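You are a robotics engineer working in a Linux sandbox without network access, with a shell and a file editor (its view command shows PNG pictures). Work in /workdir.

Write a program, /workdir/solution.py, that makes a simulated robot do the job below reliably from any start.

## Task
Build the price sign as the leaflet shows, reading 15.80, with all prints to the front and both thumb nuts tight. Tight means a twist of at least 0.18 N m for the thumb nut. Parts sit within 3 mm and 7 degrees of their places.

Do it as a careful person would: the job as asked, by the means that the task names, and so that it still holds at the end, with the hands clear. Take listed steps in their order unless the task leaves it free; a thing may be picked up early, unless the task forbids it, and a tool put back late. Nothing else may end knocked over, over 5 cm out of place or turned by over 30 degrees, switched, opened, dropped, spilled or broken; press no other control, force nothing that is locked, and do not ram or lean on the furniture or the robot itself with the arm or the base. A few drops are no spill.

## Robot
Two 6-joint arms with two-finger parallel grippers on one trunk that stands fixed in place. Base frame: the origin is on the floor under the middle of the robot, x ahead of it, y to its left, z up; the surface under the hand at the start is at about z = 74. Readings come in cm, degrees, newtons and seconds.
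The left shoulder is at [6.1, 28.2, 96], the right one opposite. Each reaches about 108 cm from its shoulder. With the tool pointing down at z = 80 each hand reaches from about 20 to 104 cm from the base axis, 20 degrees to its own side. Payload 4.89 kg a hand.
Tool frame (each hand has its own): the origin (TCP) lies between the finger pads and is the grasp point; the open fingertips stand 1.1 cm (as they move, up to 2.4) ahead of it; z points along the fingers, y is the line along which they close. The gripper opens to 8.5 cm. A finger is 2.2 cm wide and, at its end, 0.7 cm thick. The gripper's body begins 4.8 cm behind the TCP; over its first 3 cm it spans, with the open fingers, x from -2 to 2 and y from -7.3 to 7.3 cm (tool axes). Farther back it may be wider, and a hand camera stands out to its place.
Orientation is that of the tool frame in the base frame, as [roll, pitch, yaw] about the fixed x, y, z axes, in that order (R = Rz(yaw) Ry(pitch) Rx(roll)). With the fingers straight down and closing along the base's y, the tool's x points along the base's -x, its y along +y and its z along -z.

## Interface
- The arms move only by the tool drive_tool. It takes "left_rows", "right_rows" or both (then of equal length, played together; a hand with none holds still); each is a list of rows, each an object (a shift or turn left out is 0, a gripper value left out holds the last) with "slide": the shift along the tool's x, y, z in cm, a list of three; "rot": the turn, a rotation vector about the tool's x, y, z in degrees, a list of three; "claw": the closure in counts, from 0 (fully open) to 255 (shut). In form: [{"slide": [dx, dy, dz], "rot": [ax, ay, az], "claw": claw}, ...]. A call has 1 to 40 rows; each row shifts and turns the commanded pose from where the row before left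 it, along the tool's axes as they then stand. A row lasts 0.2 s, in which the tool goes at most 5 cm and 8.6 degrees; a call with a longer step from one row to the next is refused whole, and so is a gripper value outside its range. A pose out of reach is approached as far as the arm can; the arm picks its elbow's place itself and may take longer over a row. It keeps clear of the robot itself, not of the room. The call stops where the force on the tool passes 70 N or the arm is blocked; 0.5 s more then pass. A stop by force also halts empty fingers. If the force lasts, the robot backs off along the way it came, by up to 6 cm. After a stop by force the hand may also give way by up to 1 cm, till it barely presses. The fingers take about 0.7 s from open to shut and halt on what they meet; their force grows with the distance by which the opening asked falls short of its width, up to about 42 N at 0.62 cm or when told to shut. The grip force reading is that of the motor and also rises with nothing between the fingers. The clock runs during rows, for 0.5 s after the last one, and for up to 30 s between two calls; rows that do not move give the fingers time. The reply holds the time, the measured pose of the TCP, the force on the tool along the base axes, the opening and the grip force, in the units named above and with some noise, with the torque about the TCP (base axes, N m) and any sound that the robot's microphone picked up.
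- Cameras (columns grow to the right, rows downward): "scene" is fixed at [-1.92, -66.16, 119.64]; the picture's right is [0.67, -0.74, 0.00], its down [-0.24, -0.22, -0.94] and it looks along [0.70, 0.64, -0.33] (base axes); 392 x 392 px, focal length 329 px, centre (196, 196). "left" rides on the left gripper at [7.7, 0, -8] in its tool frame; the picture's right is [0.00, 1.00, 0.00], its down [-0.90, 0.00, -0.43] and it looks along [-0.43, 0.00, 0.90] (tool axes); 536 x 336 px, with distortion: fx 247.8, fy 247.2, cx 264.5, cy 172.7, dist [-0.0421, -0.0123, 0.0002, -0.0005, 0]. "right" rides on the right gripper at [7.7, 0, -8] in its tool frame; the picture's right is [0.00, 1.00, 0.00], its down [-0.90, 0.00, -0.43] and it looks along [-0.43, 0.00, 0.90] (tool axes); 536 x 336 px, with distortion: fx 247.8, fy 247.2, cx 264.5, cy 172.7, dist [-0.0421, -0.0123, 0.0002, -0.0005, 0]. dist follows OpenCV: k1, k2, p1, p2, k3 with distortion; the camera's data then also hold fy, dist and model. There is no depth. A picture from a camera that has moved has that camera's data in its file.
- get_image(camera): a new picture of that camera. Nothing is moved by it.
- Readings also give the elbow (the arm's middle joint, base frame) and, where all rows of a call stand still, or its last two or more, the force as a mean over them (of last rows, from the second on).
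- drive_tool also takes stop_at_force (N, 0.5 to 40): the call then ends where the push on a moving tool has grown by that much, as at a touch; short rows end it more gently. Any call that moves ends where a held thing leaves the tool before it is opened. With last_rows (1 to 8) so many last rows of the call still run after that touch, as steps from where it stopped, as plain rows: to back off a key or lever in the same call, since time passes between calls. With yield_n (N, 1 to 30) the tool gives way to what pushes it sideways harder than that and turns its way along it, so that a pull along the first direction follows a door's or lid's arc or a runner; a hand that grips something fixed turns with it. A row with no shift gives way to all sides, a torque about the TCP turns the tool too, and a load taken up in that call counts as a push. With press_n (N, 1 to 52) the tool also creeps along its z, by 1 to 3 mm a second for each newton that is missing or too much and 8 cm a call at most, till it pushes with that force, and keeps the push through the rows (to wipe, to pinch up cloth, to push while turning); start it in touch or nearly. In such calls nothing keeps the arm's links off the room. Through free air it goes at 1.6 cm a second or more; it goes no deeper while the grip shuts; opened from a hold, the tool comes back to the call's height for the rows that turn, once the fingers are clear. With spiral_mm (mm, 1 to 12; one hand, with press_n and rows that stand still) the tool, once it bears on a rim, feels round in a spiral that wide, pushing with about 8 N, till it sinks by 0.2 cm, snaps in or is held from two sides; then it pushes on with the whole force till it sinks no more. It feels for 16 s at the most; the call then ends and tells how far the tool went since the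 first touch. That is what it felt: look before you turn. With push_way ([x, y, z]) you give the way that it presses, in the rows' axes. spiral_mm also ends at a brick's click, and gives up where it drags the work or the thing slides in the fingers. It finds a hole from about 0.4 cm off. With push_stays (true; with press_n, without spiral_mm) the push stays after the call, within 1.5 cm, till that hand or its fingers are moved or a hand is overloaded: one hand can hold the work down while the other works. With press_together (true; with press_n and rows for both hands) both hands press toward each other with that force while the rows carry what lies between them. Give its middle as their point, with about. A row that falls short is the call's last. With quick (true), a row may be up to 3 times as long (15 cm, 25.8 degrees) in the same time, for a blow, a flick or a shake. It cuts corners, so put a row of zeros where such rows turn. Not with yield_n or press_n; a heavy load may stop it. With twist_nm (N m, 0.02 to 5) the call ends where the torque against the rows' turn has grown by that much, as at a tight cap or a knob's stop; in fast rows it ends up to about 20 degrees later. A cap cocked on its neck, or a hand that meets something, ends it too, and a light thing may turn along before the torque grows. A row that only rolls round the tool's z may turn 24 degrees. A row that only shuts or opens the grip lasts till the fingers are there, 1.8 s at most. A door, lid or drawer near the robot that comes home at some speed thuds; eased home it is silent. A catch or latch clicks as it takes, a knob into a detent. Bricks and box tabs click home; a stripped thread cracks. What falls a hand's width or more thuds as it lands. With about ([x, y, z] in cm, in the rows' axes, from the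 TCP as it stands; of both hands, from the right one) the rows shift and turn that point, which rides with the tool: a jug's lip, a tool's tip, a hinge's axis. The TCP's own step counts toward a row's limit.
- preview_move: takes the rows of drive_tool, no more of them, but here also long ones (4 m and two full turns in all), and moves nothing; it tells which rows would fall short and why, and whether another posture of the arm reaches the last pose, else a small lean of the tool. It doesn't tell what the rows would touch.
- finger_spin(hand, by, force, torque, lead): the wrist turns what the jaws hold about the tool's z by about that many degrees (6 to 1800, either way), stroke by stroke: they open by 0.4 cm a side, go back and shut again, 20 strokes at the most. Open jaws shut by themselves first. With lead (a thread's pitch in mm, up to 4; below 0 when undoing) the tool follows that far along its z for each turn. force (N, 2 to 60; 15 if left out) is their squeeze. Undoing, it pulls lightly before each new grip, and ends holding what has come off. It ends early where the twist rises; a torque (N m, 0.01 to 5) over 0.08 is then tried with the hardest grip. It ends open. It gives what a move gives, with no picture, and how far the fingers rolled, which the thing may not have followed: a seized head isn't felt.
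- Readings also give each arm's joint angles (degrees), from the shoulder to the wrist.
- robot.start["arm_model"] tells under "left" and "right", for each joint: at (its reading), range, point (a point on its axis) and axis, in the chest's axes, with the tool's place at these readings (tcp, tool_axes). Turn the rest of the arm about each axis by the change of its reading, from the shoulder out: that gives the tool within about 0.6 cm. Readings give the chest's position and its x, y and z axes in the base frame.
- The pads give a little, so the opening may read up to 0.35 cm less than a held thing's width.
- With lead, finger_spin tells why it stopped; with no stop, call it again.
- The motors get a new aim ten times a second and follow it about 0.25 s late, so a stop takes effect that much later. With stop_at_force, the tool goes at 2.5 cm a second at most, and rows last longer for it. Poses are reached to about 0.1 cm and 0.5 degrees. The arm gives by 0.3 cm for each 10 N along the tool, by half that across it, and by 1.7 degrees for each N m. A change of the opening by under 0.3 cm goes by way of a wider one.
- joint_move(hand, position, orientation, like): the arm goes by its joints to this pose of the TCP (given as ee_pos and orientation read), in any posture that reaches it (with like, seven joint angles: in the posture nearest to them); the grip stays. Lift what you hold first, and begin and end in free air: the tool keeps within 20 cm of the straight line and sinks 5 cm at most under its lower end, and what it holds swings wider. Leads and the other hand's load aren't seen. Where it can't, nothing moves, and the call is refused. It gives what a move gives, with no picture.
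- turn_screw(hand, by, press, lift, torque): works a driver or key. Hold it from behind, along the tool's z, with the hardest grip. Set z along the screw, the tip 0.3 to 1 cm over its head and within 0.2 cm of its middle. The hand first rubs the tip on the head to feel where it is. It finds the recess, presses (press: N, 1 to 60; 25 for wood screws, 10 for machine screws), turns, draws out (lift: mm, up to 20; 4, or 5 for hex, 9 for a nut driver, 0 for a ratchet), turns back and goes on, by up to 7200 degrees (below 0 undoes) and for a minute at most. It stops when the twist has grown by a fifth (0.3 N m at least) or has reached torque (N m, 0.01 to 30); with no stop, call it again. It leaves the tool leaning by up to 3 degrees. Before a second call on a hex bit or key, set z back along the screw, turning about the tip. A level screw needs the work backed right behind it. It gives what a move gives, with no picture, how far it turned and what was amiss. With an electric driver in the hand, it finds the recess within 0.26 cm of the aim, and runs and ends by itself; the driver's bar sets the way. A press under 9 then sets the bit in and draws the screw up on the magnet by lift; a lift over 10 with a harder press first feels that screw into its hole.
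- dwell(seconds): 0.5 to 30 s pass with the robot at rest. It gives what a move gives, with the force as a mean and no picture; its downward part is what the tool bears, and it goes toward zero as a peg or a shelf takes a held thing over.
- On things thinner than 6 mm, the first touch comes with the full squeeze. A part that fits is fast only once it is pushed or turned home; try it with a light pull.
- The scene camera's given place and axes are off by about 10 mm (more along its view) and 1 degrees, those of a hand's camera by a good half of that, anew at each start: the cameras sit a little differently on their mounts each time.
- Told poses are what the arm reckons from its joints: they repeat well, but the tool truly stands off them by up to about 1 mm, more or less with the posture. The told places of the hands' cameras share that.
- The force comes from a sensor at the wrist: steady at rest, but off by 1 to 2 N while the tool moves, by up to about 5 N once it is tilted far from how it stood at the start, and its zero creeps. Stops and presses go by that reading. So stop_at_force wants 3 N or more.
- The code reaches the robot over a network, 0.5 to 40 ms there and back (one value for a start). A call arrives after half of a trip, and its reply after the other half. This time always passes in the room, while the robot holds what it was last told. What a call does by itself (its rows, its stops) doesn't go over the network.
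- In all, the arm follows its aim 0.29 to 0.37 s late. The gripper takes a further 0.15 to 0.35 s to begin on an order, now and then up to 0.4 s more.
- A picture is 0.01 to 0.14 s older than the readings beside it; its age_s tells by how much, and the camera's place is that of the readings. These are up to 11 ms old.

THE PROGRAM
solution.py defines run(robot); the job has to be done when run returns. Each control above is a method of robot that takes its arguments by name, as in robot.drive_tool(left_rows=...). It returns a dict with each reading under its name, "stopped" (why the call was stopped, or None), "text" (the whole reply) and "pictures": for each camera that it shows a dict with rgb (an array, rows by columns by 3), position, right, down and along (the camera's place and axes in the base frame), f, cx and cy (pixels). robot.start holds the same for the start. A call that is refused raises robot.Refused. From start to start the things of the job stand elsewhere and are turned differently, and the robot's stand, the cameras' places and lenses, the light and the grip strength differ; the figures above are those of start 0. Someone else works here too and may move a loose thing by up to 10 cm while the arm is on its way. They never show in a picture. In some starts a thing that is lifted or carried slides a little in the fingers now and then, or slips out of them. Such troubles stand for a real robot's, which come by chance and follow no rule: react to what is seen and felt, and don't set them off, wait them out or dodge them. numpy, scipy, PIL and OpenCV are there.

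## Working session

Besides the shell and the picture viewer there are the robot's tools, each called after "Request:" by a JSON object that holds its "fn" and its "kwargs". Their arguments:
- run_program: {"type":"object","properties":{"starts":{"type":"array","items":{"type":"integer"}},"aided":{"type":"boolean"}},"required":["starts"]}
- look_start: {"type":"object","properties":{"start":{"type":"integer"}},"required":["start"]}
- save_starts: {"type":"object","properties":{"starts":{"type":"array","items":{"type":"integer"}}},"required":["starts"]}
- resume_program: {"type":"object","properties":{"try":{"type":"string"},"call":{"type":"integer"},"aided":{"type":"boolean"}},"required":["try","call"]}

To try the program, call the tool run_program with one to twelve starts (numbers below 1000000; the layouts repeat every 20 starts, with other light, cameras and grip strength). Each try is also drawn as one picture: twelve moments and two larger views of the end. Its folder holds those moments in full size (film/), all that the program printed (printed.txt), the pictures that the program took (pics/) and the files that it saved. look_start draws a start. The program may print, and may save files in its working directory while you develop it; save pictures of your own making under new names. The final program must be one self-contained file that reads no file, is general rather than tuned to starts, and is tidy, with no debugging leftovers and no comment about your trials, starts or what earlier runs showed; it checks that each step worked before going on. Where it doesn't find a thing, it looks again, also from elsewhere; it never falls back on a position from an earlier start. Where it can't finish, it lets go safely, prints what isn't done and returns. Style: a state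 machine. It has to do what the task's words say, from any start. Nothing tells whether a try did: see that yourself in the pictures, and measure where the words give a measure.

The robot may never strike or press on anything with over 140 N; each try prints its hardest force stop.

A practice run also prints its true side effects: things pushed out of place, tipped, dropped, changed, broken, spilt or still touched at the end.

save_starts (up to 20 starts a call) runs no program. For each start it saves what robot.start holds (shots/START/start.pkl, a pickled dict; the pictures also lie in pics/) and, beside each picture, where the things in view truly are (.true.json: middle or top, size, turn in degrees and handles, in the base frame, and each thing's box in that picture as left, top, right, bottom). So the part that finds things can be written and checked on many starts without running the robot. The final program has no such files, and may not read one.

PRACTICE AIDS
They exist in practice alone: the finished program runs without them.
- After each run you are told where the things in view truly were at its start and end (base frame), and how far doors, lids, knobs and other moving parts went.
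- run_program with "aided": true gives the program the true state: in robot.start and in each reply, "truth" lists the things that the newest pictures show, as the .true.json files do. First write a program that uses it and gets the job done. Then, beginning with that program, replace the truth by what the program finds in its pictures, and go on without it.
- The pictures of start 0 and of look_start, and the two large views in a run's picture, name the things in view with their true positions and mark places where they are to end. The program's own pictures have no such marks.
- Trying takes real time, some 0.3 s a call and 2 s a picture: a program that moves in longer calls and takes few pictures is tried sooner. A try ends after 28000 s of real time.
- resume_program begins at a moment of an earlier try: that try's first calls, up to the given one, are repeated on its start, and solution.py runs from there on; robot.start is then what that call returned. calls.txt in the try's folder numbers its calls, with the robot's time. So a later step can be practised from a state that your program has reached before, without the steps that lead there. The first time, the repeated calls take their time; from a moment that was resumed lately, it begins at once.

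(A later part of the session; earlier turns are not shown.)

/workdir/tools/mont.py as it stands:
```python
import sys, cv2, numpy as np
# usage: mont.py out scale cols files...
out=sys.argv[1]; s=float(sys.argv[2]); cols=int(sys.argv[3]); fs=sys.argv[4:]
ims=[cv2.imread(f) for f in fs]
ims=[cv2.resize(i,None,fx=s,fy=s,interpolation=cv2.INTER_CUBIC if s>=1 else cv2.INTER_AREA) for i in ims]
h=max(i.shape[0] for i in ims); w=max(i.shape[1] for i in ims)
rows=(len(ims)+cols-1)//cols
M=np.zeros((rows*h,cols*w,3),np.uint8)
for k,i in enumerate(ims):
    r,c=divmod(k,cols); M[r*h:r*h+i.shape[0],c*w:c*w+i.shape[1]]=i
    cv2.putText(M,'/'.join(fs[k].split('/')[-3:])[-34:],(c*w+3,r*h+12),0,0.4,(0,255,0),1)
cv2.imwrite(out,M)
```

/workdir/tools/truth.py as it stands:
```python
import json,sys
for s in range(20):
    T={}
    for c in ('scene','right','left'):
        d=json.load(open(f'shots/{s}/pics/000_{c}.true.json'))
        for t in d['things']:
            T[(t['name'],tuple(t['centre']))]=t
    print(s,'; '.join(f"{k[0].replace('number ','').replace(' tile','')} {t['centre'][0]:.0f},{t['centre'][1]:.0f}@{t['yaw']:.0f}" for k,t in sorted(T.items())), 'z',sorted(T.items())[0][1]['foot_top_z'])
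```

View /workdir/v/a.png

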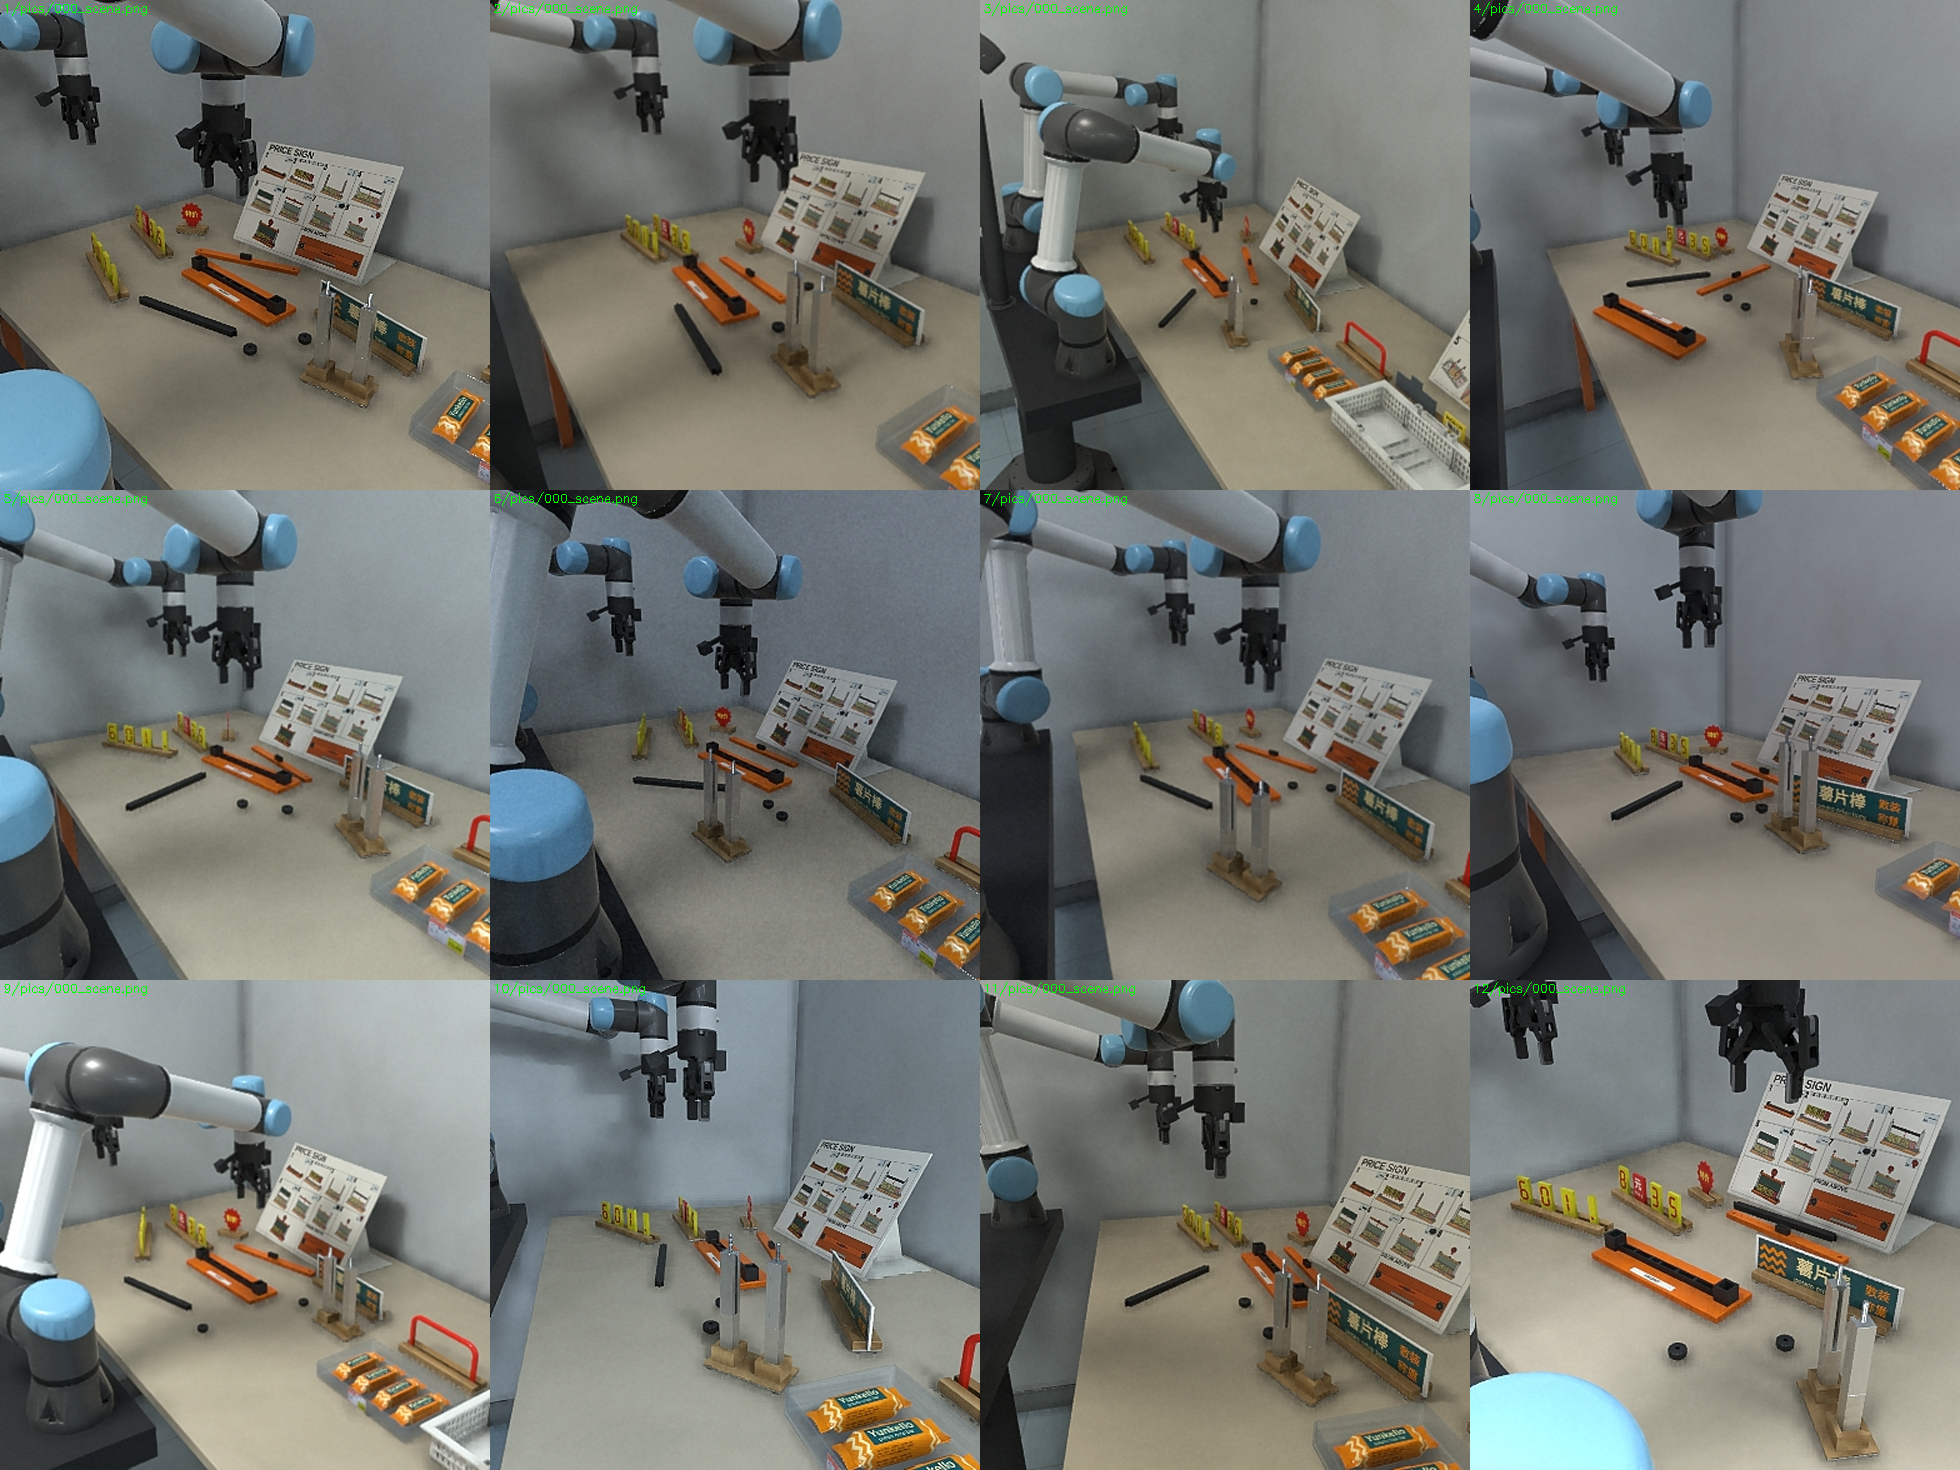

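```bash
cd /workdir; python3 tools/mont.py v/a.png 1.0 4 $(for i in 13 14 15 16 17 18 19; do echo shots/$i/pics/000_scene.png; done); python3 - <<'E'
import pickle,numpy as np
for s in range(20):
    d=pickle.load(open(f'shots/{s}/start.pkl','rb'))
    p=d['pictures']
    print(s,d['left_ee_pos'],d['left_orientation'],d['right_ee_pos'],d['right_orientation'],d['chest position'],[ (c,p[c]['rgb'].shape[:2],p[c]['f'],p[c]['cx'],p[c]['cy']) for c in p], p['scene']['position'])
E
```

```text
0 [57.23, 28.99, 104.08] [-180.0, 0.0, 180.0] [54.51, -12.98, 104.43] [-180.0, -0.1, -179.9] [0.0, 0.0, 95.99] [('scene', (392, 392), 328.9, 196.0, 196.0), ('right', (336, 536), 247.8, 264.5, 172.7), ('left', (336, 536), 247.8, 264.5, 172.7)] [ -1.92 -66.16 119.64]
1 [53.22, 40.9, 104.92] [180.0, 0.0, -179.9] [55.13, -10.37, 103.15] [-180.0, 0.0, 179.9] [0.0, 0.0, 95.98] [('scene', (392, 392), 376.6, 196.0, 196.0), ('right', (336, 536), 247.8, 264.5, 172.7), ('left', (336, 536), 247.8, 264.5, 172.7)] [  0.8  -71.41 128.12]
2 [64.59, 40.43, 107.68] [-180.0, 0.0, -179.9] [65.51, -13.34, 101.78] [-180.0, 0.0, 180.0] [0.0, -0.0, 96.0] [('scene', (392, 392), 346.7, 196.0, 196.0), ('right', (336, 536), 247.8, 264.5, 172.7), ('left', (336, 536), 247.8, 264.5, 172.7)] [ 14.1  -81.49 119.69]
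3 [61.63, 40.89, 106.1] [180.0, 0.0, -180.0] [55.0, -10.74, 98.68] [-179.9, 0.0, -180.0] [0.0, 0.01, 95.99] [('scene', (392, 392), 538.5, 196.0, 196.0), ('right', (336, 536), 247.8, 264.5, 172.7), ('left', (336, 536), 247.8, 264.5, 172.7)] [ -26.5  -189.81  179.43]
4 [56.29, 40.84, 106.91] [-180.0, 0.0, -180.0] [55.8, -5.17, 98.49] [-180.0, 0.0, 180.0] [-0.01, -0.01, 96.01] [('scene', (392, 392), 304.9, 196.0, 196.0), ('right', (336, 536), 247.8, 264.5, 172.7), ('left', (336, 536), 247.8, 264.5, 172.7)] [ 21.22 -85.8  120.71]
5 [68.23, 39.81, 103.0] [-180.0, 0.0, 180.0] [54.08, -14.59, 102.78] [180.0, -0.1, 179.8] [0.0, -0.0, 96.02] [('scene', (392, 392), 324.9, 196.0, 196.0), ('right', (336, 536), 247.8, 264.5, 172.7), ('left', (336, 536), 247.8, 264.5, 172.7)] [  5.36 -83.8  118.65]
6 [42.13, 36.96, 105.07] [-180.0, 0.1, 180.0] [56.02, -1.84, 99.75] [-180.0, 0.0, 180.0] [0.01, 0.01, 95.99] [('scene', (392, 392), 314.0, 196.0, 196.0), ('right', (336, 536), 247.8, 264.5, 172.7), ('left', (336, 536), 247.8, 264.5, 172.7)] [  5.1  -79.77 120.57]
7 [58.79, 49.21, 106.02] [-180.0, 0.0, 180.0] [60.21, -6.02, 101.99] [-180.0, 0.0, 179.9] [-0.0, -0.0, 96.0] [('scene', (392, 392), 323.3, 196.0, 196.0), ('right', (336, 536), 247.8, 264.5, 172.7), ('left', (336, 536), 247.8, 264.5, 172.7)] [ 22.04 -82.1  117.91]
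8 [49.06, 42.13, 99.53] [-180.0, 0.0, -179.9] [55.87, -4.34, 108.89] [179.9, 0.0, -180.0] [-0.01, -0.0, 95.99] [('scene', (392, 392), 331.3, 196.0, 196.0), ('right', (336, 536), 247.8, 264.5, 172.7), ('left', (336, 536), 247.8, 264.5, 172.7)] [  7.83 -82.34 106.84]
9 [45.45, 32.81, 101.97] [180.0, 0.0, -180.0] [64.51, -12.09, 98.71] [-180.0, 0.0, 180.0] [-0.01, -0.01, 96.0] [('scene', (392, 392), 538.5, 196.0, 196.0), ('right', (336, 536), 247.8, 264.5, 172.7), ('left', (336, 536), 247.8, 264.5, 172.7)] [ -21.06 -143.53  154.38]
10 [54.21, 32.45, 107.38] [-179.9, 0.0, -179.9] [55.72, -6.39, 107.89] [-180.0, 0.1, 180.0] [0.01, -0.01, 96.0] [('scene', (392, 392), 351.7, 196.0, 196.0), ('right', (336, 536), 247.8, 264.5, 172.7), ('left', (336, 536), 247.8, 264.5, 172.7)] [ 32.52 -91.45 110.07]
11 [49.61, 38.45, 103.32] [180.0, 0.0, 180.0] [54.54, -13.01, 103.13] [-180.0, 0.0, 180.0] [-0.01, -0.0, 96.01] [('scene', (392, 392), 353.3, 196.0, 196.0), ('right', (336, 536), 247.8, 264.5, 172.7), ('left', (336, 536), 247.8, 264.5, 172.7)] [ 38.84 -93.9  115.88]
12 [45.81, 32.32, 108.19] [-180.0, 0.0, -180.0] [54.03, -14.94, 108.0] [179.9, 0.0, 179.9] [0.0, -0.02, 96.0] [('scene', (392, 392), 416.2, 196.0, 196.0), ('right', (336, 536), 247.8, 264.5, 172.7), ('left', (336, 536), 247.8, 264.5, 172.7)] [ -1.03 -60.3  123.72]
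13 [54.8, 30.53, 102.29] [-180.0, 0.0, -180.0] [53.7, -16.05, 105.72] [180.0, 0.0, -180.0] [-0.0, -0.01, 96.02] [('scene', (392, 392), 328.6, 196.0, 196.0), ('right', (336, 536), 247.8, 264.5, 172.7), ('left', (336, 536), 247.8, 264.5, 172.7)] [  2.66 -81.07 120.27]
14 [58.34, 35.19, 98.32] [180.0, 0.0, 180.0] [55.29, -9.24, 98.1] [-180.0, 0.0, 180.0] [-0.0, -0.01, 96.0] [('scene', (392, 392), 523.4, 196.0, 196.0), ('right', (336, 536), 247.8, 264.5, 172.7), ('left', (336, 536), 247.8, 264.5, 172.7)] [  12.54 -120.35  115.47]
15 [58.09, 56.02, 104.79] [180.0, 0.1, 180.0] [55.93, 3.61, 98.65] [180.0, 0.1, -180.0] [-0.01, 0.02, 95.99] [('scene', (392, 392), 400.3, 196.0, 196.0), ('right', (336, 536), 247.8, 264.5, 172.7), ('left', (336, 536), 247.8, 264.5, 172.7)] [  1.51 -76.86 118.4 ]
16 [53.67, 47.2, 103.79] [180.0, 0.0, 180.0] [55.98, -2.63, 105.81] [-180.0, 0.0, 180.0] [-0.01, -0.01, 96.01] [('scene', (392, 392), 358.5, 196.0, 196.0), ('right', (336, 536), 247.8, 264.5, 172.7), ('left', (336, 536), 247.8, 264.5, 172.7)] [  0.66 -78.58 108.52]
17 [65.47, 38.12, 109.02] [-180.0, 0.0, 180.0] [53.97, -14.97, 107.8] [180.0, 0.0, 180.0] [-0.0, 0.01, 96.0] [('scene', (392, 392), 538.5, 196.0, 196.0), ('right', (336, 536), 247.8, 264.5, 172.7), ('left', (336, 536), 247.8, 264.5, 172.7)] [ -15.1  -150.44  143.23]
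18 [58.08, 40.12, 105.85] [-180.0, 0.0, 180.0] [55.88, -4.59, 106.88] [180.0, 0.0, 180.0] [-0.0, 0.01, 96.01] [('scene', (392, 392), 327.8, 196.0, 196.0), ('right', (336, 536), 247.8, 264.5, 172.7), ('left', (336, 536), 247.8, 264.5, 172.7)] [ 16.47 -73.58 127.89]
19 [59.19, 42.51, 104.38] [-180.0, 0.0, -180.0] [55.72, -6.52, 101.84] [180.0, 0.0, -179.9] [-0.0, -0.0, 96.02] [('scene', (392, 392), 538.5, 196.0, 196.0), ('right', (336, 536), 247.8, 264.5, 172.7), ('left', (336, 536), 247.8, 264.5, 172.7)] [ -21.62 -113.4   117.8 ]
```

View /workdir/v/a.png

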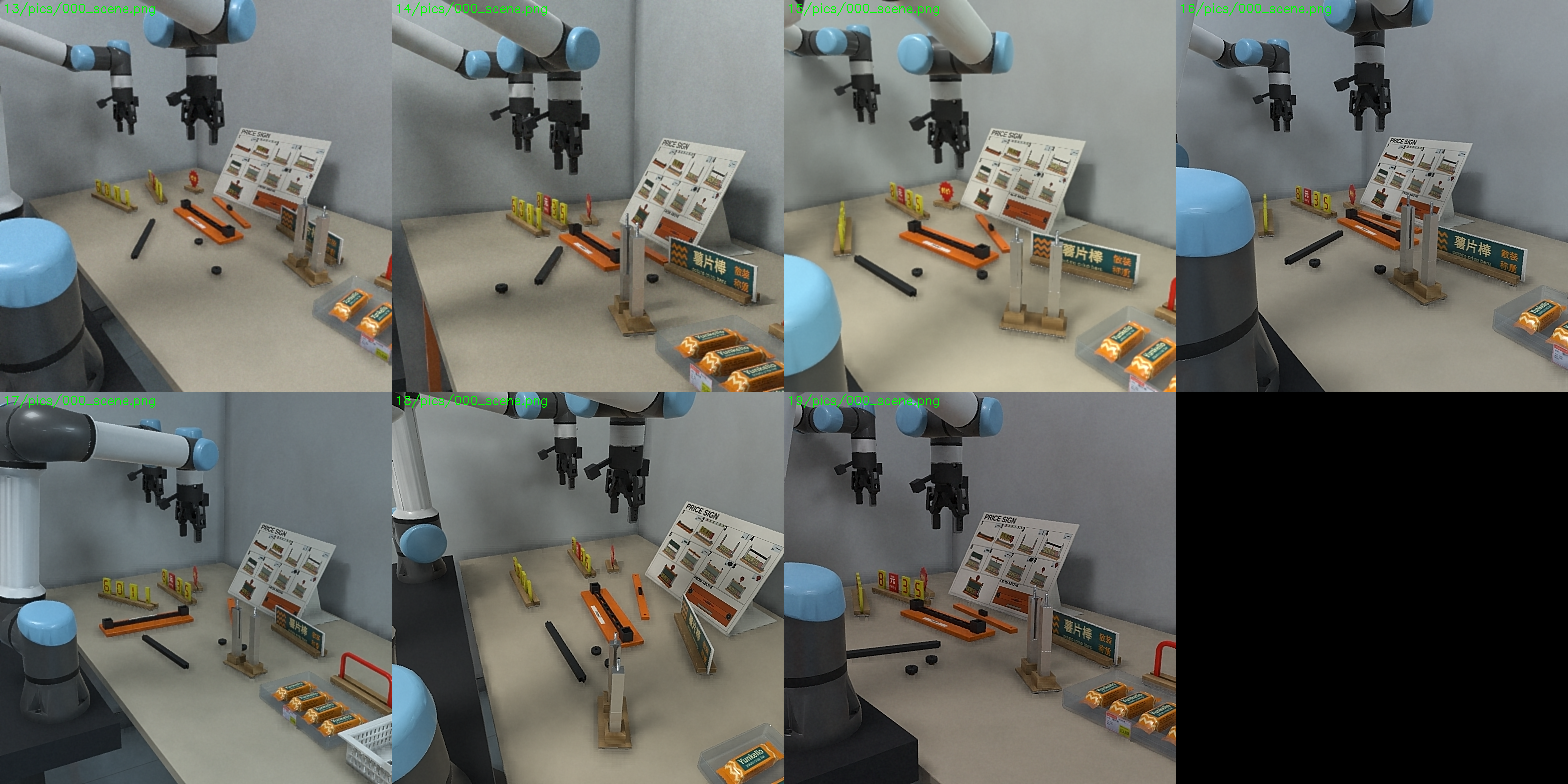

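```bash
cd /workdir; cat > lib0.py <<'E'
import numpy as np, cv2, pickle
from scipy.spatial.transform import Rotation as Rot
DOWN=np.diag([-1.,1,-1])
def Rz(d): return Rot.from_euler('z',d,degrees=True).as_matrix()
def Ry(d): return Rot.from_euler('y',d,degrees=True).as_matrix()
def Rx(d): return Rot.from_euler('x',d,degrees=True).as_matrix()
class Bot:
    def __init__(s,robot):
        s.r=robot; s.last=robot.start; s.log=[]
    def pose(s,h):
        return np.array(s.last[h+'_ee_pos'],float), Rot.from_euler('xyz',s.last[h+'_orientation'],degrees=True).as_matrix()
    def rows(s,p0,R0,p1,R1,step=4.5,ang=8.0):
        rv=Rot.from_matrix(R0.T@R1).as_rotvec(degrees=True)
        n=int(max(1,np.ceil(np.linalg.norm(p1-p0)/step),np.ceil(np.linalg.norm(rv)/ang)))
        out=[];R=R0;dR=Rot.from_rotvec(rv/n,degrees=True).as_matrix()
        for i in range(n):
            out.append({'slide':(R.T@(p1-p0)/n).tolist(),'rot':(rv/n).tolist()}); R=R@dR
        return out
    def go(s,h,p,R=None,claw=None,step=4.5,**kw):
        p0,R0=s.pose(h)
        if R is None: R=R0
        rows=s.rows(p0,R0,np.array(p,float),R,step)
        if claw is not None: rows[0]['claw']=claw
        while rows:
            s.last=s.r.drive_tool(**{h+'_rows':rows[:40]},**kw); rows=rows[40:]
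        p1,R1=s.pose(h)
        print(h,'go',np.round(p,2),'err',np.round(p1-p,2),'ang',np.round(Rot.from_matrix(R1@R.T).as_rotvec(degrees=True),2),s.last['stopped'],'F',s.last[h+'_ft_force'],'op',s.last[h+'_opening'],'t',s.last['clock'],list(s.last.get('pictures',{})))
        return s.last
    def pic(s,cam,name):
        r=s.r.get_image(camera=cam)
        p=r['pictures'][cam]
        cv2.imwrite(name+'.png',p['rgb'][...,::-1])
        s.log.append((name,cam,{k:v for k,v in r.items() if k!='pictures'},p))
        return p
    def save(s,name='log.pkl'):
        pickle.dump(s.log,open(name,'wb'))
    def look(s,h,name,target,R,dist,row=0.0):
        # put the camera dist from target, target 'row' degrees above the optical axis
        a=np.radians(-25.45+row)
        d=R@np.array([np.sin(a),0,np.cos(a)])
        c=np.array(target,float)-d*dist
        s.go(h,c-R@np.array([7.7,0,-8]),R)
        return s.pic(h,name)
E
cat lib0.py > solution.py; cat >> solution.py <<'E'
def run(robot):
    b=Bot(robot)
    b.go('left',[50,40,108])
    R=Ry(-35)@DOWN
    b.go('right',[60,0,108],R)
    b.look('right','leaf0',[96,0,88],R,33,12)
    print(b.last['text'])
    for i,(y,z,x) in enumerate([(10,95,98),(-10,95,98),(-10,87,95),(10,87,95),(10,80,92),(-10,80,92)]):
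        b.look('right','leaf%d'%(i+1),[x,y,z],R,19,15)
    b.save()
E
```

```text
(no output)
```

Request:
{"fn": "run_program", "kwargs": {"starts": [0], "aided": true}}

```text
start 0: the program ran to its end; ended at 15 s after 16 calls; force stops 0; side effects: none; picture: runs/002_start0/film.png
truly, at the start (base frame, cm): sign base middle [70.8, -1.8, 76.2], turned -88.0 degrees; number one tile middle [55.7, 26.4, 78.3], turned -75.0 degrees; number five tile middle [73.9, 18.9, 78.3], turned -91.0 degrees; decimal point tile middle [57.5, 20.0, 78.3], turned -75.0 degrees; number eight tile middle [74.4, 38.6, 78.3], turned -91.0 degrees; number zero tile middle [54.0, 32.8, 78.3], turned -75.0 degrees; unit tile middle [74.3, 32.0, 78.3], turned -91.0 degrees; grooved post middle [65.4, -35.3, 84.0], turned -103.0 degrees; grooved post middle [63.9, -42.2, 84.0], turned 77.0 degrees; middle bar middle [54.1, -4.4, 74.7], turned 111.0 degrees; name board middle [84.3, -31.1, 78.4], turned -87.0 degrees; top rail middle [80.1, 5.6, 75.3], turned -88.0 degrees; offer star middle [86.4, 24.2, 79.2], turned -97.0 degrees; thumb nut middle [54.8, -20.9, 74.8], turned -142.0 degrees; thumb nut middle [76.8, -21.3, 74.8], turned -175.0 degrees; number six tile middle [52.2, 39.1, 78.3], turned -75.0 degrees
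truly, at the end (base frame, cm): sign base middle [70.8, -1.8, 76.2], turned -88.0 degrees; number one tile middle [55.7, 26.4, 78.3], turned -75.0 degrees; number five tile middle [73.9, 18.9, 78.3], turned -91.0 degrees; decimal point tile middle [57.5, 20.0, 78.3], turned -75.0 degrees; number eight tile middle [74.4, 38.6, 78.3], turned -91.0 degrees; number zero tile middle [54.0, 32.8, 78.3], turned -75.0 degrees; unit tile middle [74.3, 32.0, 78.3], turned -91.0 degrees; grooved post middle [65.4, -35.3, 84.0], turned -103.0 degrees; grooved post middle [63.9, -42.2, 84.0], turned 77.0 degrees; middle bar middle [54.1, -4.4, 74.7], turned 111.0 degrees; name board middle [84.3, -31.1, 78.4], turned -87.0 degrees; top rail middle [80.1, 5.6, 75.3], turned -88.0 degrees; offer star middle [86.4, 24.2, 79.2], turned -97.0 degrees; thumb nut middle [54.8, -20.9, 74.8], turned -142.0 degrees; thumb nut middle [76.8, -21.3, 74.8], turned -175.0 degrees; leaflet middle [100.7, -3.8, 87.3], turned -93.0 degrees
left go [ 50  40 108] err [-0.03  0.   -0.02] ang [-0.2 -0.1 -0. ] None F [0.1, 0.1, -0.4] op 8.52 t 1.5 []
right go [ 60   0 108] err [-0.03 -0.02 -0.02] ang [ 0.   0.3 -0.1] None F [0.0, -2.2, 0.7] op 8.52 t 3.1 []
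right go [ 82.2    0.   107.75] err [ 0.03 -0.01  0.06] ang [-0.16  0.1  -0.21] None F [0.2, -1.3, 1.5] op 8.52 t 4.8 []
clock: 4.8
left_ee_pos: [50.0, 39.98, 107.97]
left_orientation: [180.0, 0.0, -180.0]
left_ft_force: [-0.1, 0.1, -0.4]
left_torque: [-0.01, -0.03, 0.0]
left_opening: 8.52
left_gripper_force: 0.0
left_joint angles: [-15.0, -9.2, 0.0, 107.7, 98.4, 90.0, -15.0]
left_elbow: [-0.42, 39.62, 137.99]
right_ee_pos: [82.23, -0.01, 107.81]
right_orientation: [-179.8, 34.9, 179.9]
right_ft_force: [0.2, -1.3, 1.5]
right_torque: [0.16, 0.15, 0.09]
right_opening: 8.52
right_gripper_force: 0.1
right_joint angles: [23.8, 39.4, 0.0, 60.3, 132.1, 103.6, 19.9]
right_elbow: [30.41, -30.48, 128.91]
right joints allow a turn about the tool's z of: [150.0, -190.0]
chest position: [0.0, 0.0, 95.99]
chest axes: [[1.0, 0.0, 0.0], [0.0, 1.0, 0.0], [0.0, 0.0, 1.0]]
right go [ 95.36  10.   106.19] err [-3.46 -2.51  0.4 ] ang [ 0.16 -0.3   0.32] None F [-0.1, -1.3, 1.7] op 8.52 t 6.5 []
right go [ 95.36 -10.   106.19] err [0.02 0.1  0.13] ang [ 0.16 -0.3  -0.18] None F [0.0, -1.7, 1.8] op 8.52 t 8.9 []
right go [ 92.36 -10.    98.19] err [ 0.06 -0.11 -0.01] ang [-0.16 -0.    0.29] None F [0.0, -1.5, 1.1] op 8.52 t 10.9 []
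right go [92.36 10.   98.19] err [-0.05  0.03  0.07] ang [-0.25  0.1  -0.17] None F [0.0, -1.6, 1.2] op 8.52 t 12.6 []
right go [89.36 10.   91.19] err [ 0.03 -0.04 -0.03] ang [ 0.24 -0.4  -0.13] None F [0.3, -1.7, 1.3] op 8.52 t 13.7 []
right go [ 89.36 -10.    91.19] err [ 0.05  0.02 -0.02] ang [0.16 0.1  0.21] None F [-0.1, -1.8, 1.4] op 8.52 t 15.4 []
```

```bash
cd /workdir; ls runs/002_start0 runs/002_start0/*/ | head -80; cat runs/002_start0/calls.txt | head; python3 - <<'E'
import cv2,numpy as np
ims=[cv2.rotate(cv2.imread(f'runs/002_start0/leaf{i}.png'),cv2.ROTATE_180) for i in range(7)]
cv2.imwrite('v/a.png',cv2.resize(ims[0],None,fx=3,fy=3,interpolation=cv2.INTER_CUBIC))
M=np.vstack([np.hstack([ims[1],ims[2]]),np.hstack([ims[4],ims[3]]),np.hstack([ims[5],ims[6]])])
cv2.imwrite('v/b.png',cv2.resize(M,None,fx=1.8,fy=1.8,interpolation=cv2.INTER_CUBIC))
E
```

```text
runs/002_start0:
calls.txt
film
film.png
leaf0.png
leaf1.png
leaf2.png
leaf3.png
leaf4.png
leaf5.png
leaf6.png
log.pkl
pics
printed.txt
solution.py

runs/002_start0/film/:
00_0s.png
01_0s.png
02_6s.png
03_6s.png
04_6s.png
05_6s.png
06_13s.png
07_13s.png
08_13s.png
09_13s.png
10_15s.png
11_15s.png

runs/002_start0/pics/:
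000_left.json
000_left.png
000_right.json
000_right.png
000_scene.json
000_scene.png
004_right.json
004_right.png
007_right.json
007_right.png
009_right.json
009_right.png
011_right.json
011_right.png
014_right.json
014_right.png
016_right.json
016_right.png
018_right.json
018_right.png
1 1.5 s drive_tool
2 3.1 s drive_tool
3 4.8 s drive_tool
4 4.8 s get_image
5 6.5 s drive_tool
6 6.5 s get_image
7 8.9 s drive_tool
8 9.0 s get_image
9 10.9 s drive_tool
10 11.0 s get_image
```

View /workdir/v/b.png

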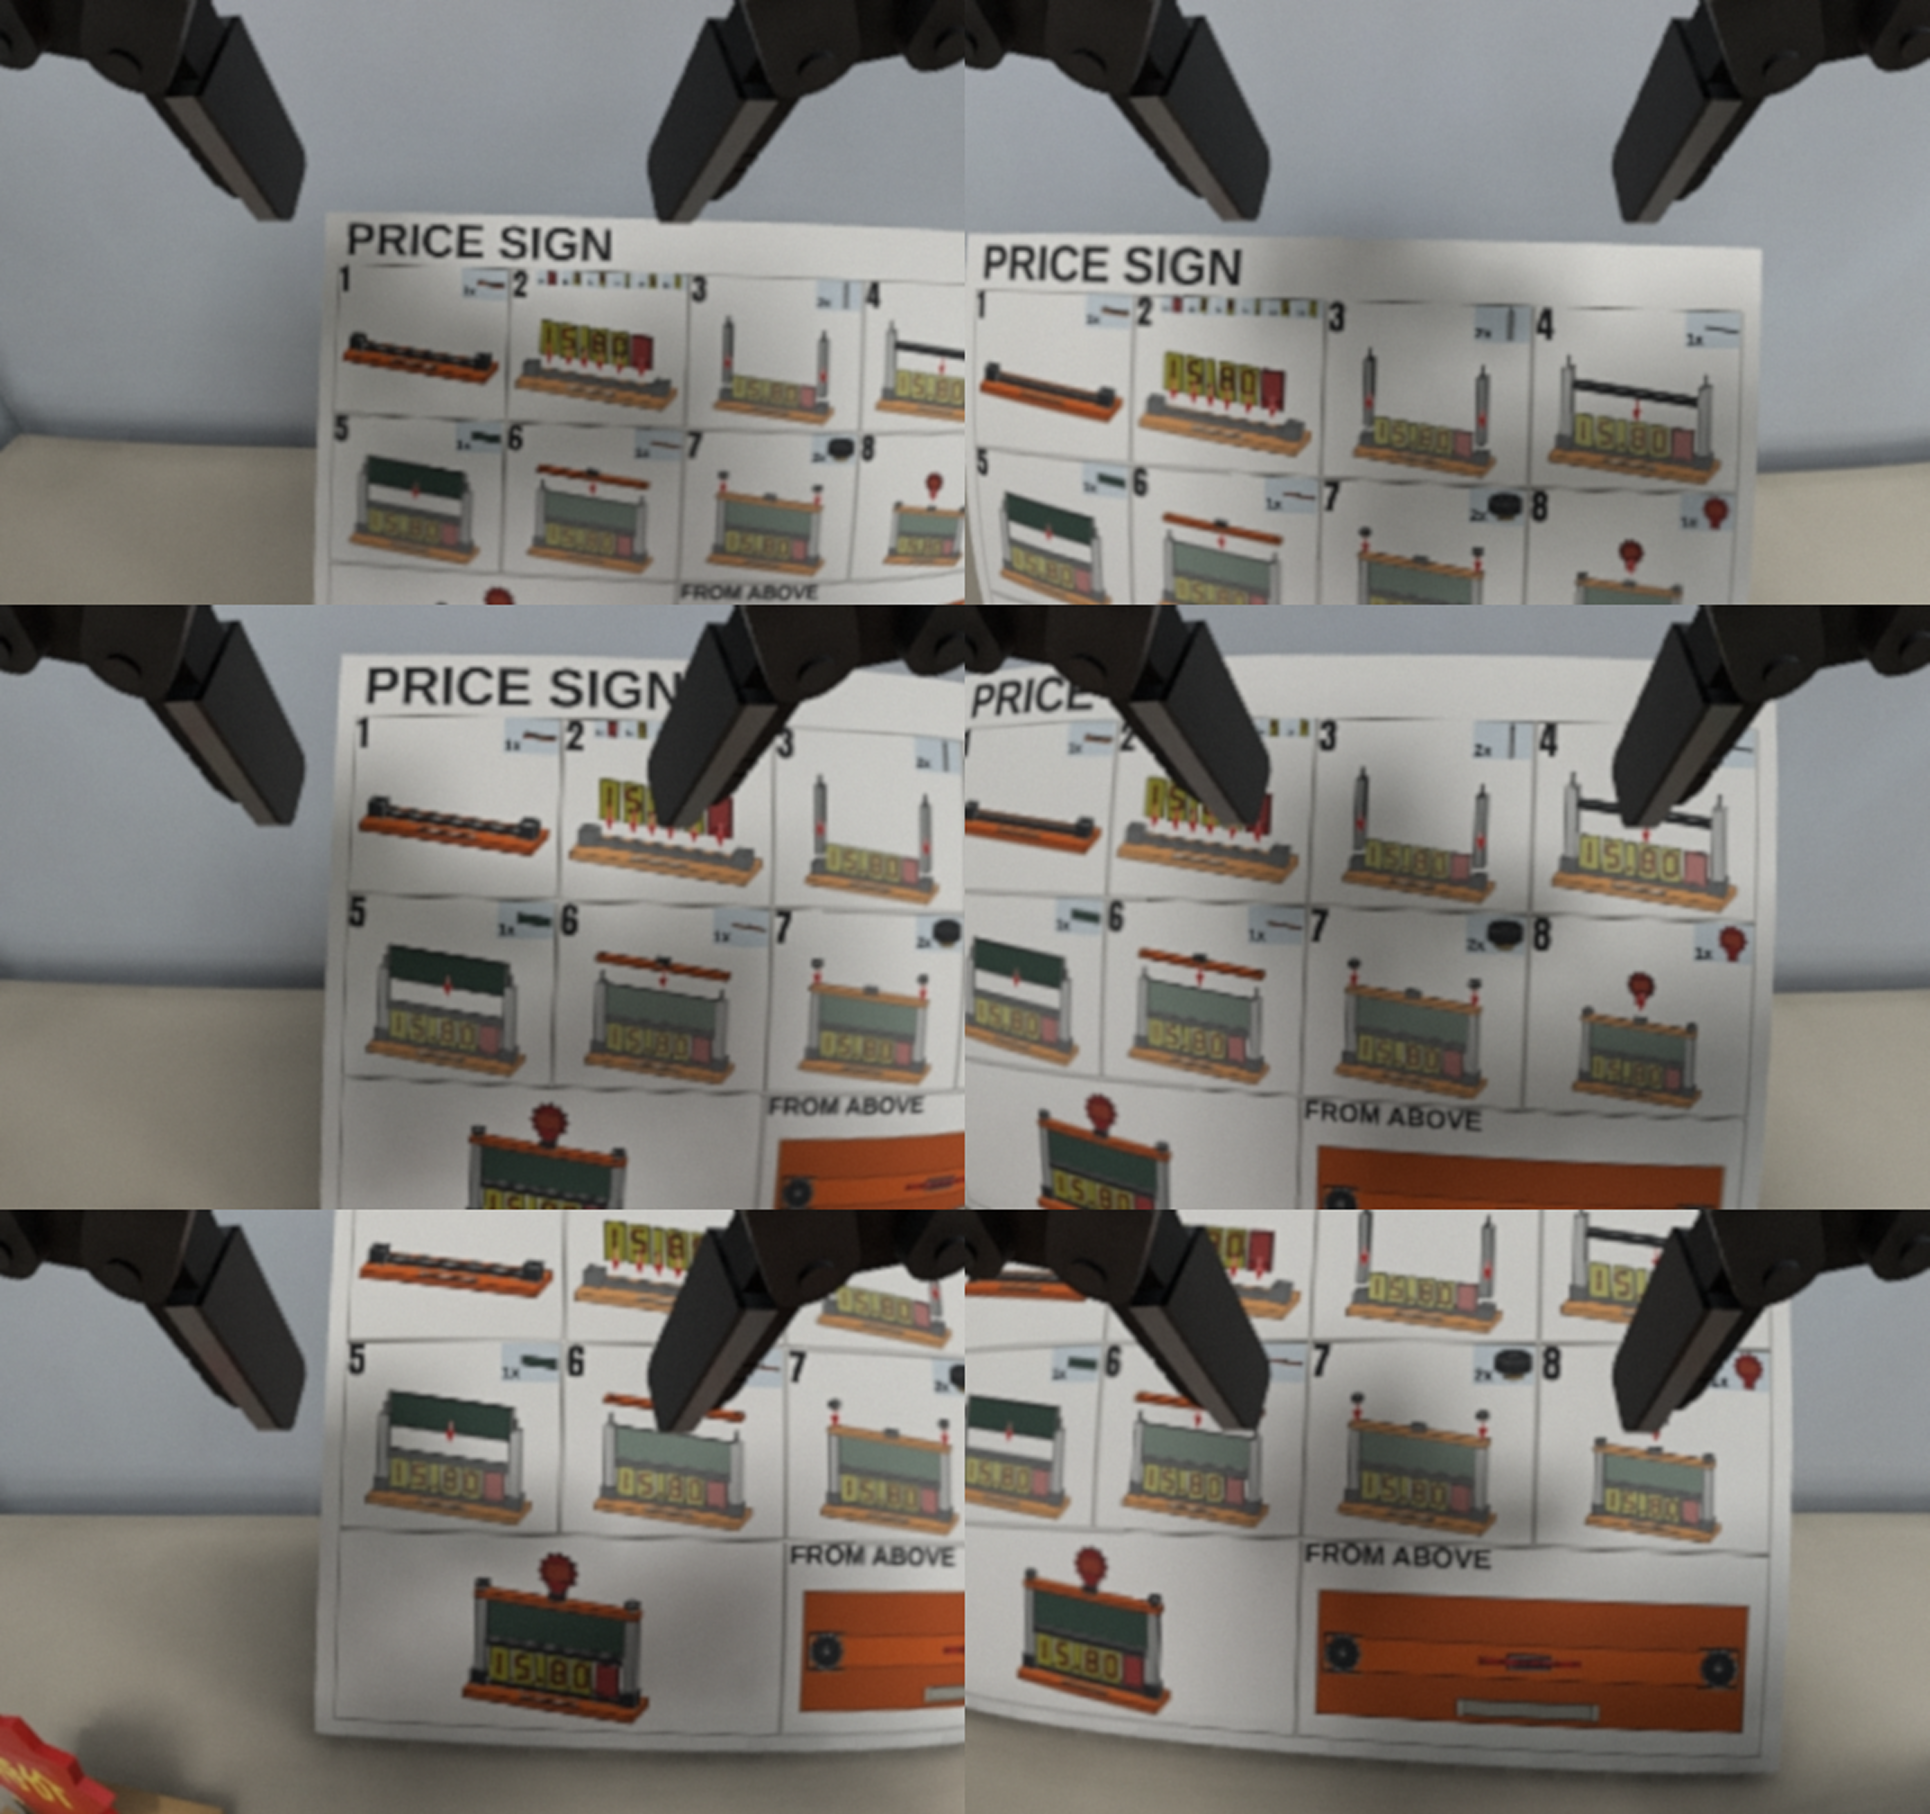

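```bash
cd /workdir
cat lib0.py > solution.py; cat >> solution.py <<'E'
def run(robot):
    b=Bot(robot)
    V=Ry(25.45)@DOWN   # camera straight down
    b.go('left',[50,45,108])
    h='right'
    b.look(h,'base0',[70.8,-1.8,77],V,24,0)
    b.look(h,'base1',[71,-11,78],V,15,0)
    b.look(h,'base2',[70.8,-1.8,78],V,15,0)
    b.look(h,'base3',[70.5,8,78],V,15,0)
    b.look(h,'base4',[70.8,-8,77],Ry(-30)@DOWN,17,10)
    b.look(h,'base5',[70.8,5,77],Ry(-30)@DOWN,17,10)
    b.look(h,'rail0',[80.1,5.6,76],V,15,0)
    b.look(h,'rail1',[80.4,-6,76],V,15,0)
    b.look(h,'rail2',[80.1,5.6,76],Ry(-20)@DOWN,16,10)
    b.go(h,[55,-10,100],DOWN)
    b.look(h,'bar0',[58.5,-16,75],V,14,0)
    b.look(h,'bar1',[58.5,-16,75],Rz(90)@Ry(-30)@DOWN,14,10)
    b.look(h,'bar2',[58.5,-16,75],Rz(20)@Ry(-30)@DOWN,14,10)
    b.look(h,'nut0',[54.8,-20.9,75],Ry(-30)@DOWN,13,10)
    b.go(h,[50,-20,105],DOWN)
    b.look(h,'post0',[64.7,-38.7,92],V,15,0)
    b.look(h,'post1',[64.7,-38.7,91],Ry(-30)@DOWN,15,10)
    b.go(h,[50,-30,105],DOWN)
    b.look(h,'post2',[64.7,-38.7,84],Rz(-50)@Ry(-35)@DOWN,22,10)
    b.look(h,'post3',[64.7,-38.7,77],Rz(-13)@Ry(-35)@DOWN,19,10)
    b.go(h,[50,-30,105],DOWN)
    b.look(h,'board0',[84.3,-31.1,80],V,26,0)
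    b.go(h,[70,-20,105],DOWN)
    b.look(h,'board1',[84.3,-25,78],Ry(-30)@DOWN,18,10)
    b.go(h,[55,-20,108],DOWN)
    h='left'
    b.look(h,'rack0',[55,29.6,80],V,20,0)
    b.look(h,'rack1',[55,29.6,78],Rz(15)@Ry(-35)@DOWN,20,10)
    b.go(h,[55,30,100],DOWN)
    b.look(h,'rack2',[74.2,28.7,78],Ry(-25)@DOWN,20,10)
    b.go(h,[70,25,100],DOWN)
    b.look(h,'star0',[86.4,24.2,79],Ry(-25)@DOWN,17,10)
    b.look(h,'star1',[86.4,24.2,83],V,15,0)
    b.save()
E
```

```text
(no output)
```

Request:
{"fn": "run_program", "kwargs": {"starts": [0], "aided": true}}

```text
start 0: the program ran to its end; ended at 62 s after 57 calls; force stops 0; side effects: none; picture: runs/003_start0/film.png
truly, at the start (base frame, cm): sign base middle [70.8, -1.8, 76.2], turned -88.0 degrees; number one tile middle [55.7, 26.4, 78.3], turned -75.0 degrees; number five tile middle [73.9, 18.9, 78.3], turned -91.0 degrees; decimal point tile middle [57.5, 20.0, 78.3], turned -75.0 degrees; number eight tile middle [74.4, 38.6, 78.3], turned -91.0 degrees; number zero tile middle [54.0, 32.8, 78.3], turned -75.0 degrees; unit tile middle [74.3, 32.0, 78.3], turned -91.0 degrees; grooved post middle [65.4, -35.3, 84.0], turned -103.0 degrees; grooved post middle [63.9, -42.2, 84.0], turned 77.0 degrees; middle bar middle [54.1, -4.4, 74.7], turned 111.0 degrees; name board middle [84.3, -31.1, 78.4], turned -87.0 degrees; top rail middle [80.1, 5.6, 75.3], turned -88.0 degrees; offer star middle [86.4, 24.2, 79.2], turned -97.0 degrees; thumb nut middle [54.8, -20.9, 74.8], turned -142.0 degrees; thumb nut middle [76.8, -21.3, 74.8], turned -175.0 degrees; number six tile middle [52.2, 39.1, 78.3], turned -75.0 degrees
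truly, at the end (base frame, cm): sign base middle [70.8, -1.8, 76.2], turned -88.0 degrees; number one tile middle [55.7, 26.4, 78.3], turned -75.0 degrees; number five tile middle [73.9, 18.9, 78.3], turned -91.0 degrees; decimal point tile middle [57.5, 20.0, 78.3], turned -75.0 degrees; number eight tile middle [74.4, 38.6, 78.3], turned -91.0 degrees; number zero tile middle [54.0, 32.8, 78.3], turned -75.0 degrees; unit tile middle [74.3, 32.0, 78.3], turned -91.0 degrees; grooved post middle [65.4, -35.3, 84.0], turned -103.0 degrees; grooved post middle [63.9, -42.2, 84.0], turned 77.0 degrees; middle bar middle [54.1, -4.4, 74.7], turned 111.0 degrees; name board middle [84.3, -31.1, 78.4], turned -87.0 degrees; top rail middle [80.1, 5.6, 75.3], turned -88.0 degrees; offer star middle [86.4, 24.2, 79.2], turned -97.0 degrees; thumb nut middle [54.8, -20.9, 74.8], turned -142.0 degrees; thumb nut middle [76.8, -21.3, 74.8], turned -175.0 degrees; star holder middle [86.4, 24.2, 75.0], turned -97.0 degrees
 None F [-0.1, 0.6, -0.6] op 8.52 t 19.7 []
right go [ 58.5  -15.31  81.74] err [-0.06  0.12  0.04] ang [-0.1  -0.09 -0.45] None F [0.6, -1.2, -1.2] op 8.52 t 23.0 []
right go [ 59.15 -15.76  81.74] err [ 0.   -0.06 -0.02] ang [-0.08 -0.03  0.15] None F [0.2, -1.5, 0.9] op 8.52 t 25.5 []
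right go [ 56.2  -20.9   81.04] err [-0.   -0.01  0.03] ang [ 0.26 -0.2   0.05] None F [0.3, -0.9, 0.9] op 8.52 t 26.8 []
right go [ 50 -20 105] err [0.07 0.06 0.02] ang [-0.3  0.1  0.1] None F [-0.6, 0.5, -0.6] op 8.52 t 28.7 []
right go [ 68.22 -38.7   96.47] err [-0.08 -0.01 -0.13] ang [ 0.18  0.05 -0.19] None F [-0.9, 1.0, -1.0] op 8.52 t 30.9 []
right go [ 64.68 -38.7   98.44] err [ 0.02 -0.01  0.05] ang [ 0.09 -0.   -0.05] None F [0.1, -1.3, 0.8] op 8.52 t 33.0 []
right go [ 50 -30 105] err [-0.06 -0.05 -0.04] ang [-0.3 -0.4 -0.1] None F [-0.2, -0.2, -0.5] op 8.52 t 34.7 []
right go [ 60.8  -34.05  95.87] err [-0.01  0.12 -0.04] ang [0.12 0.64 0.31] None F [-0.7, 0.1, 2.2] op 8.52 t 37.0 []
right go [ 61.04 -37.86  86.96] err [ 0.05 -0.03 -0.06] ang [ 0.06 -0.12 -0.04] None F [0.0, -1.4, 1.2] op 8.52 t 38.7 []
right go [ 50 -30 105] err [-0.09  0.05  0.04] ang [ 0.  -0.3  0.2] None F [-0.3, 0.3, -0.2] op 8.52 t 40.6 []
right go [ 87.82 -31.1   95.47] err [-4.27 -0.06  0.76] ang [-0.1  -2.85 -0.16] None F [-0.5, 1.1, -0.3] op 8.52 t 43.3 []
right go [ 70 -20 105] err [0.01 0.04 0.14] ang [ 0.1  0.1 -0.2] None F [-0.3, -0.6, -0.1] op 8.52 t 45.2 []
right go [ 82.14 -25.    87.55] err [-0.05  0.01  0.07] ang [-0.09  0.1   0.15] None F [-0.1, -1.2, 0.8] op 8.52 t 46.9 []
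right go [ 55 -20 108] err [ 0.02 -0.03 -0.1 ] ang [ 0.1 -0.5  0.2] None F [0.1, -0.2, 0.2] op 8.52 t 49.2 []
left go [58.52 29.6  89.47] err [-0.06 -0.07 -0.05] ang [ 0.18  0.25 -0.19] None F [0.3, -0.9, -0.9] op 8.52 t 51.1 []
left go [50.63 28.43 88.6 ] err [0.   0.07 0.05] ang [-0.42 -0.32  0.15] None F [-0.4, 1.9, 0.2] op 8.52 t 53.4 []
left go [ 55  30 100] err [ 0.02 -0.06  0.05] ang [ 0.5 -0.1 -0.1] None F [0.1, 0.0, -0.9] op 8.52 t 55.1 []
left go [71.58 28.7  89.22] err [-0.03  0.04 -0.16] ang [-0.09  0.6  -0.04] None F [-0.5, 1.2, 0.2] op 8.52 t 56.7 []
left go [ 70  25 100] err [-0.09 -0.06  0.04] ang [-0.1 -0.5  0.1] None F [0.3, -0.4, -0.6] op 8.52 t 58.2 []
left go [85.73 24.2  87.94] err [-0.03 -0.02  0.03] ang [-0.   0.2  0.1] None F [-0.1, 1.4, 0.0] op 8.52 t 59.9 []
left go [89.92 24.2  87.47] err [-0.93  0.04  0.05] ang [  0.02 -12.35   0.2 ] None F [0.2, 0.0, -0.5] op 8.52 t 61.8 []
```

```bash
cd /workdir; d=runs/003_start0; python3 tools/mont.py v/a.png 1.7 2 $d/base{0,1,2,3,4,5}.png;  python3 tools/mont.py v/b.png 1.7 2 $d/{rail0,rail1,rail2,bar0,bar1,bar2}.png
```

```text
(no output)
```

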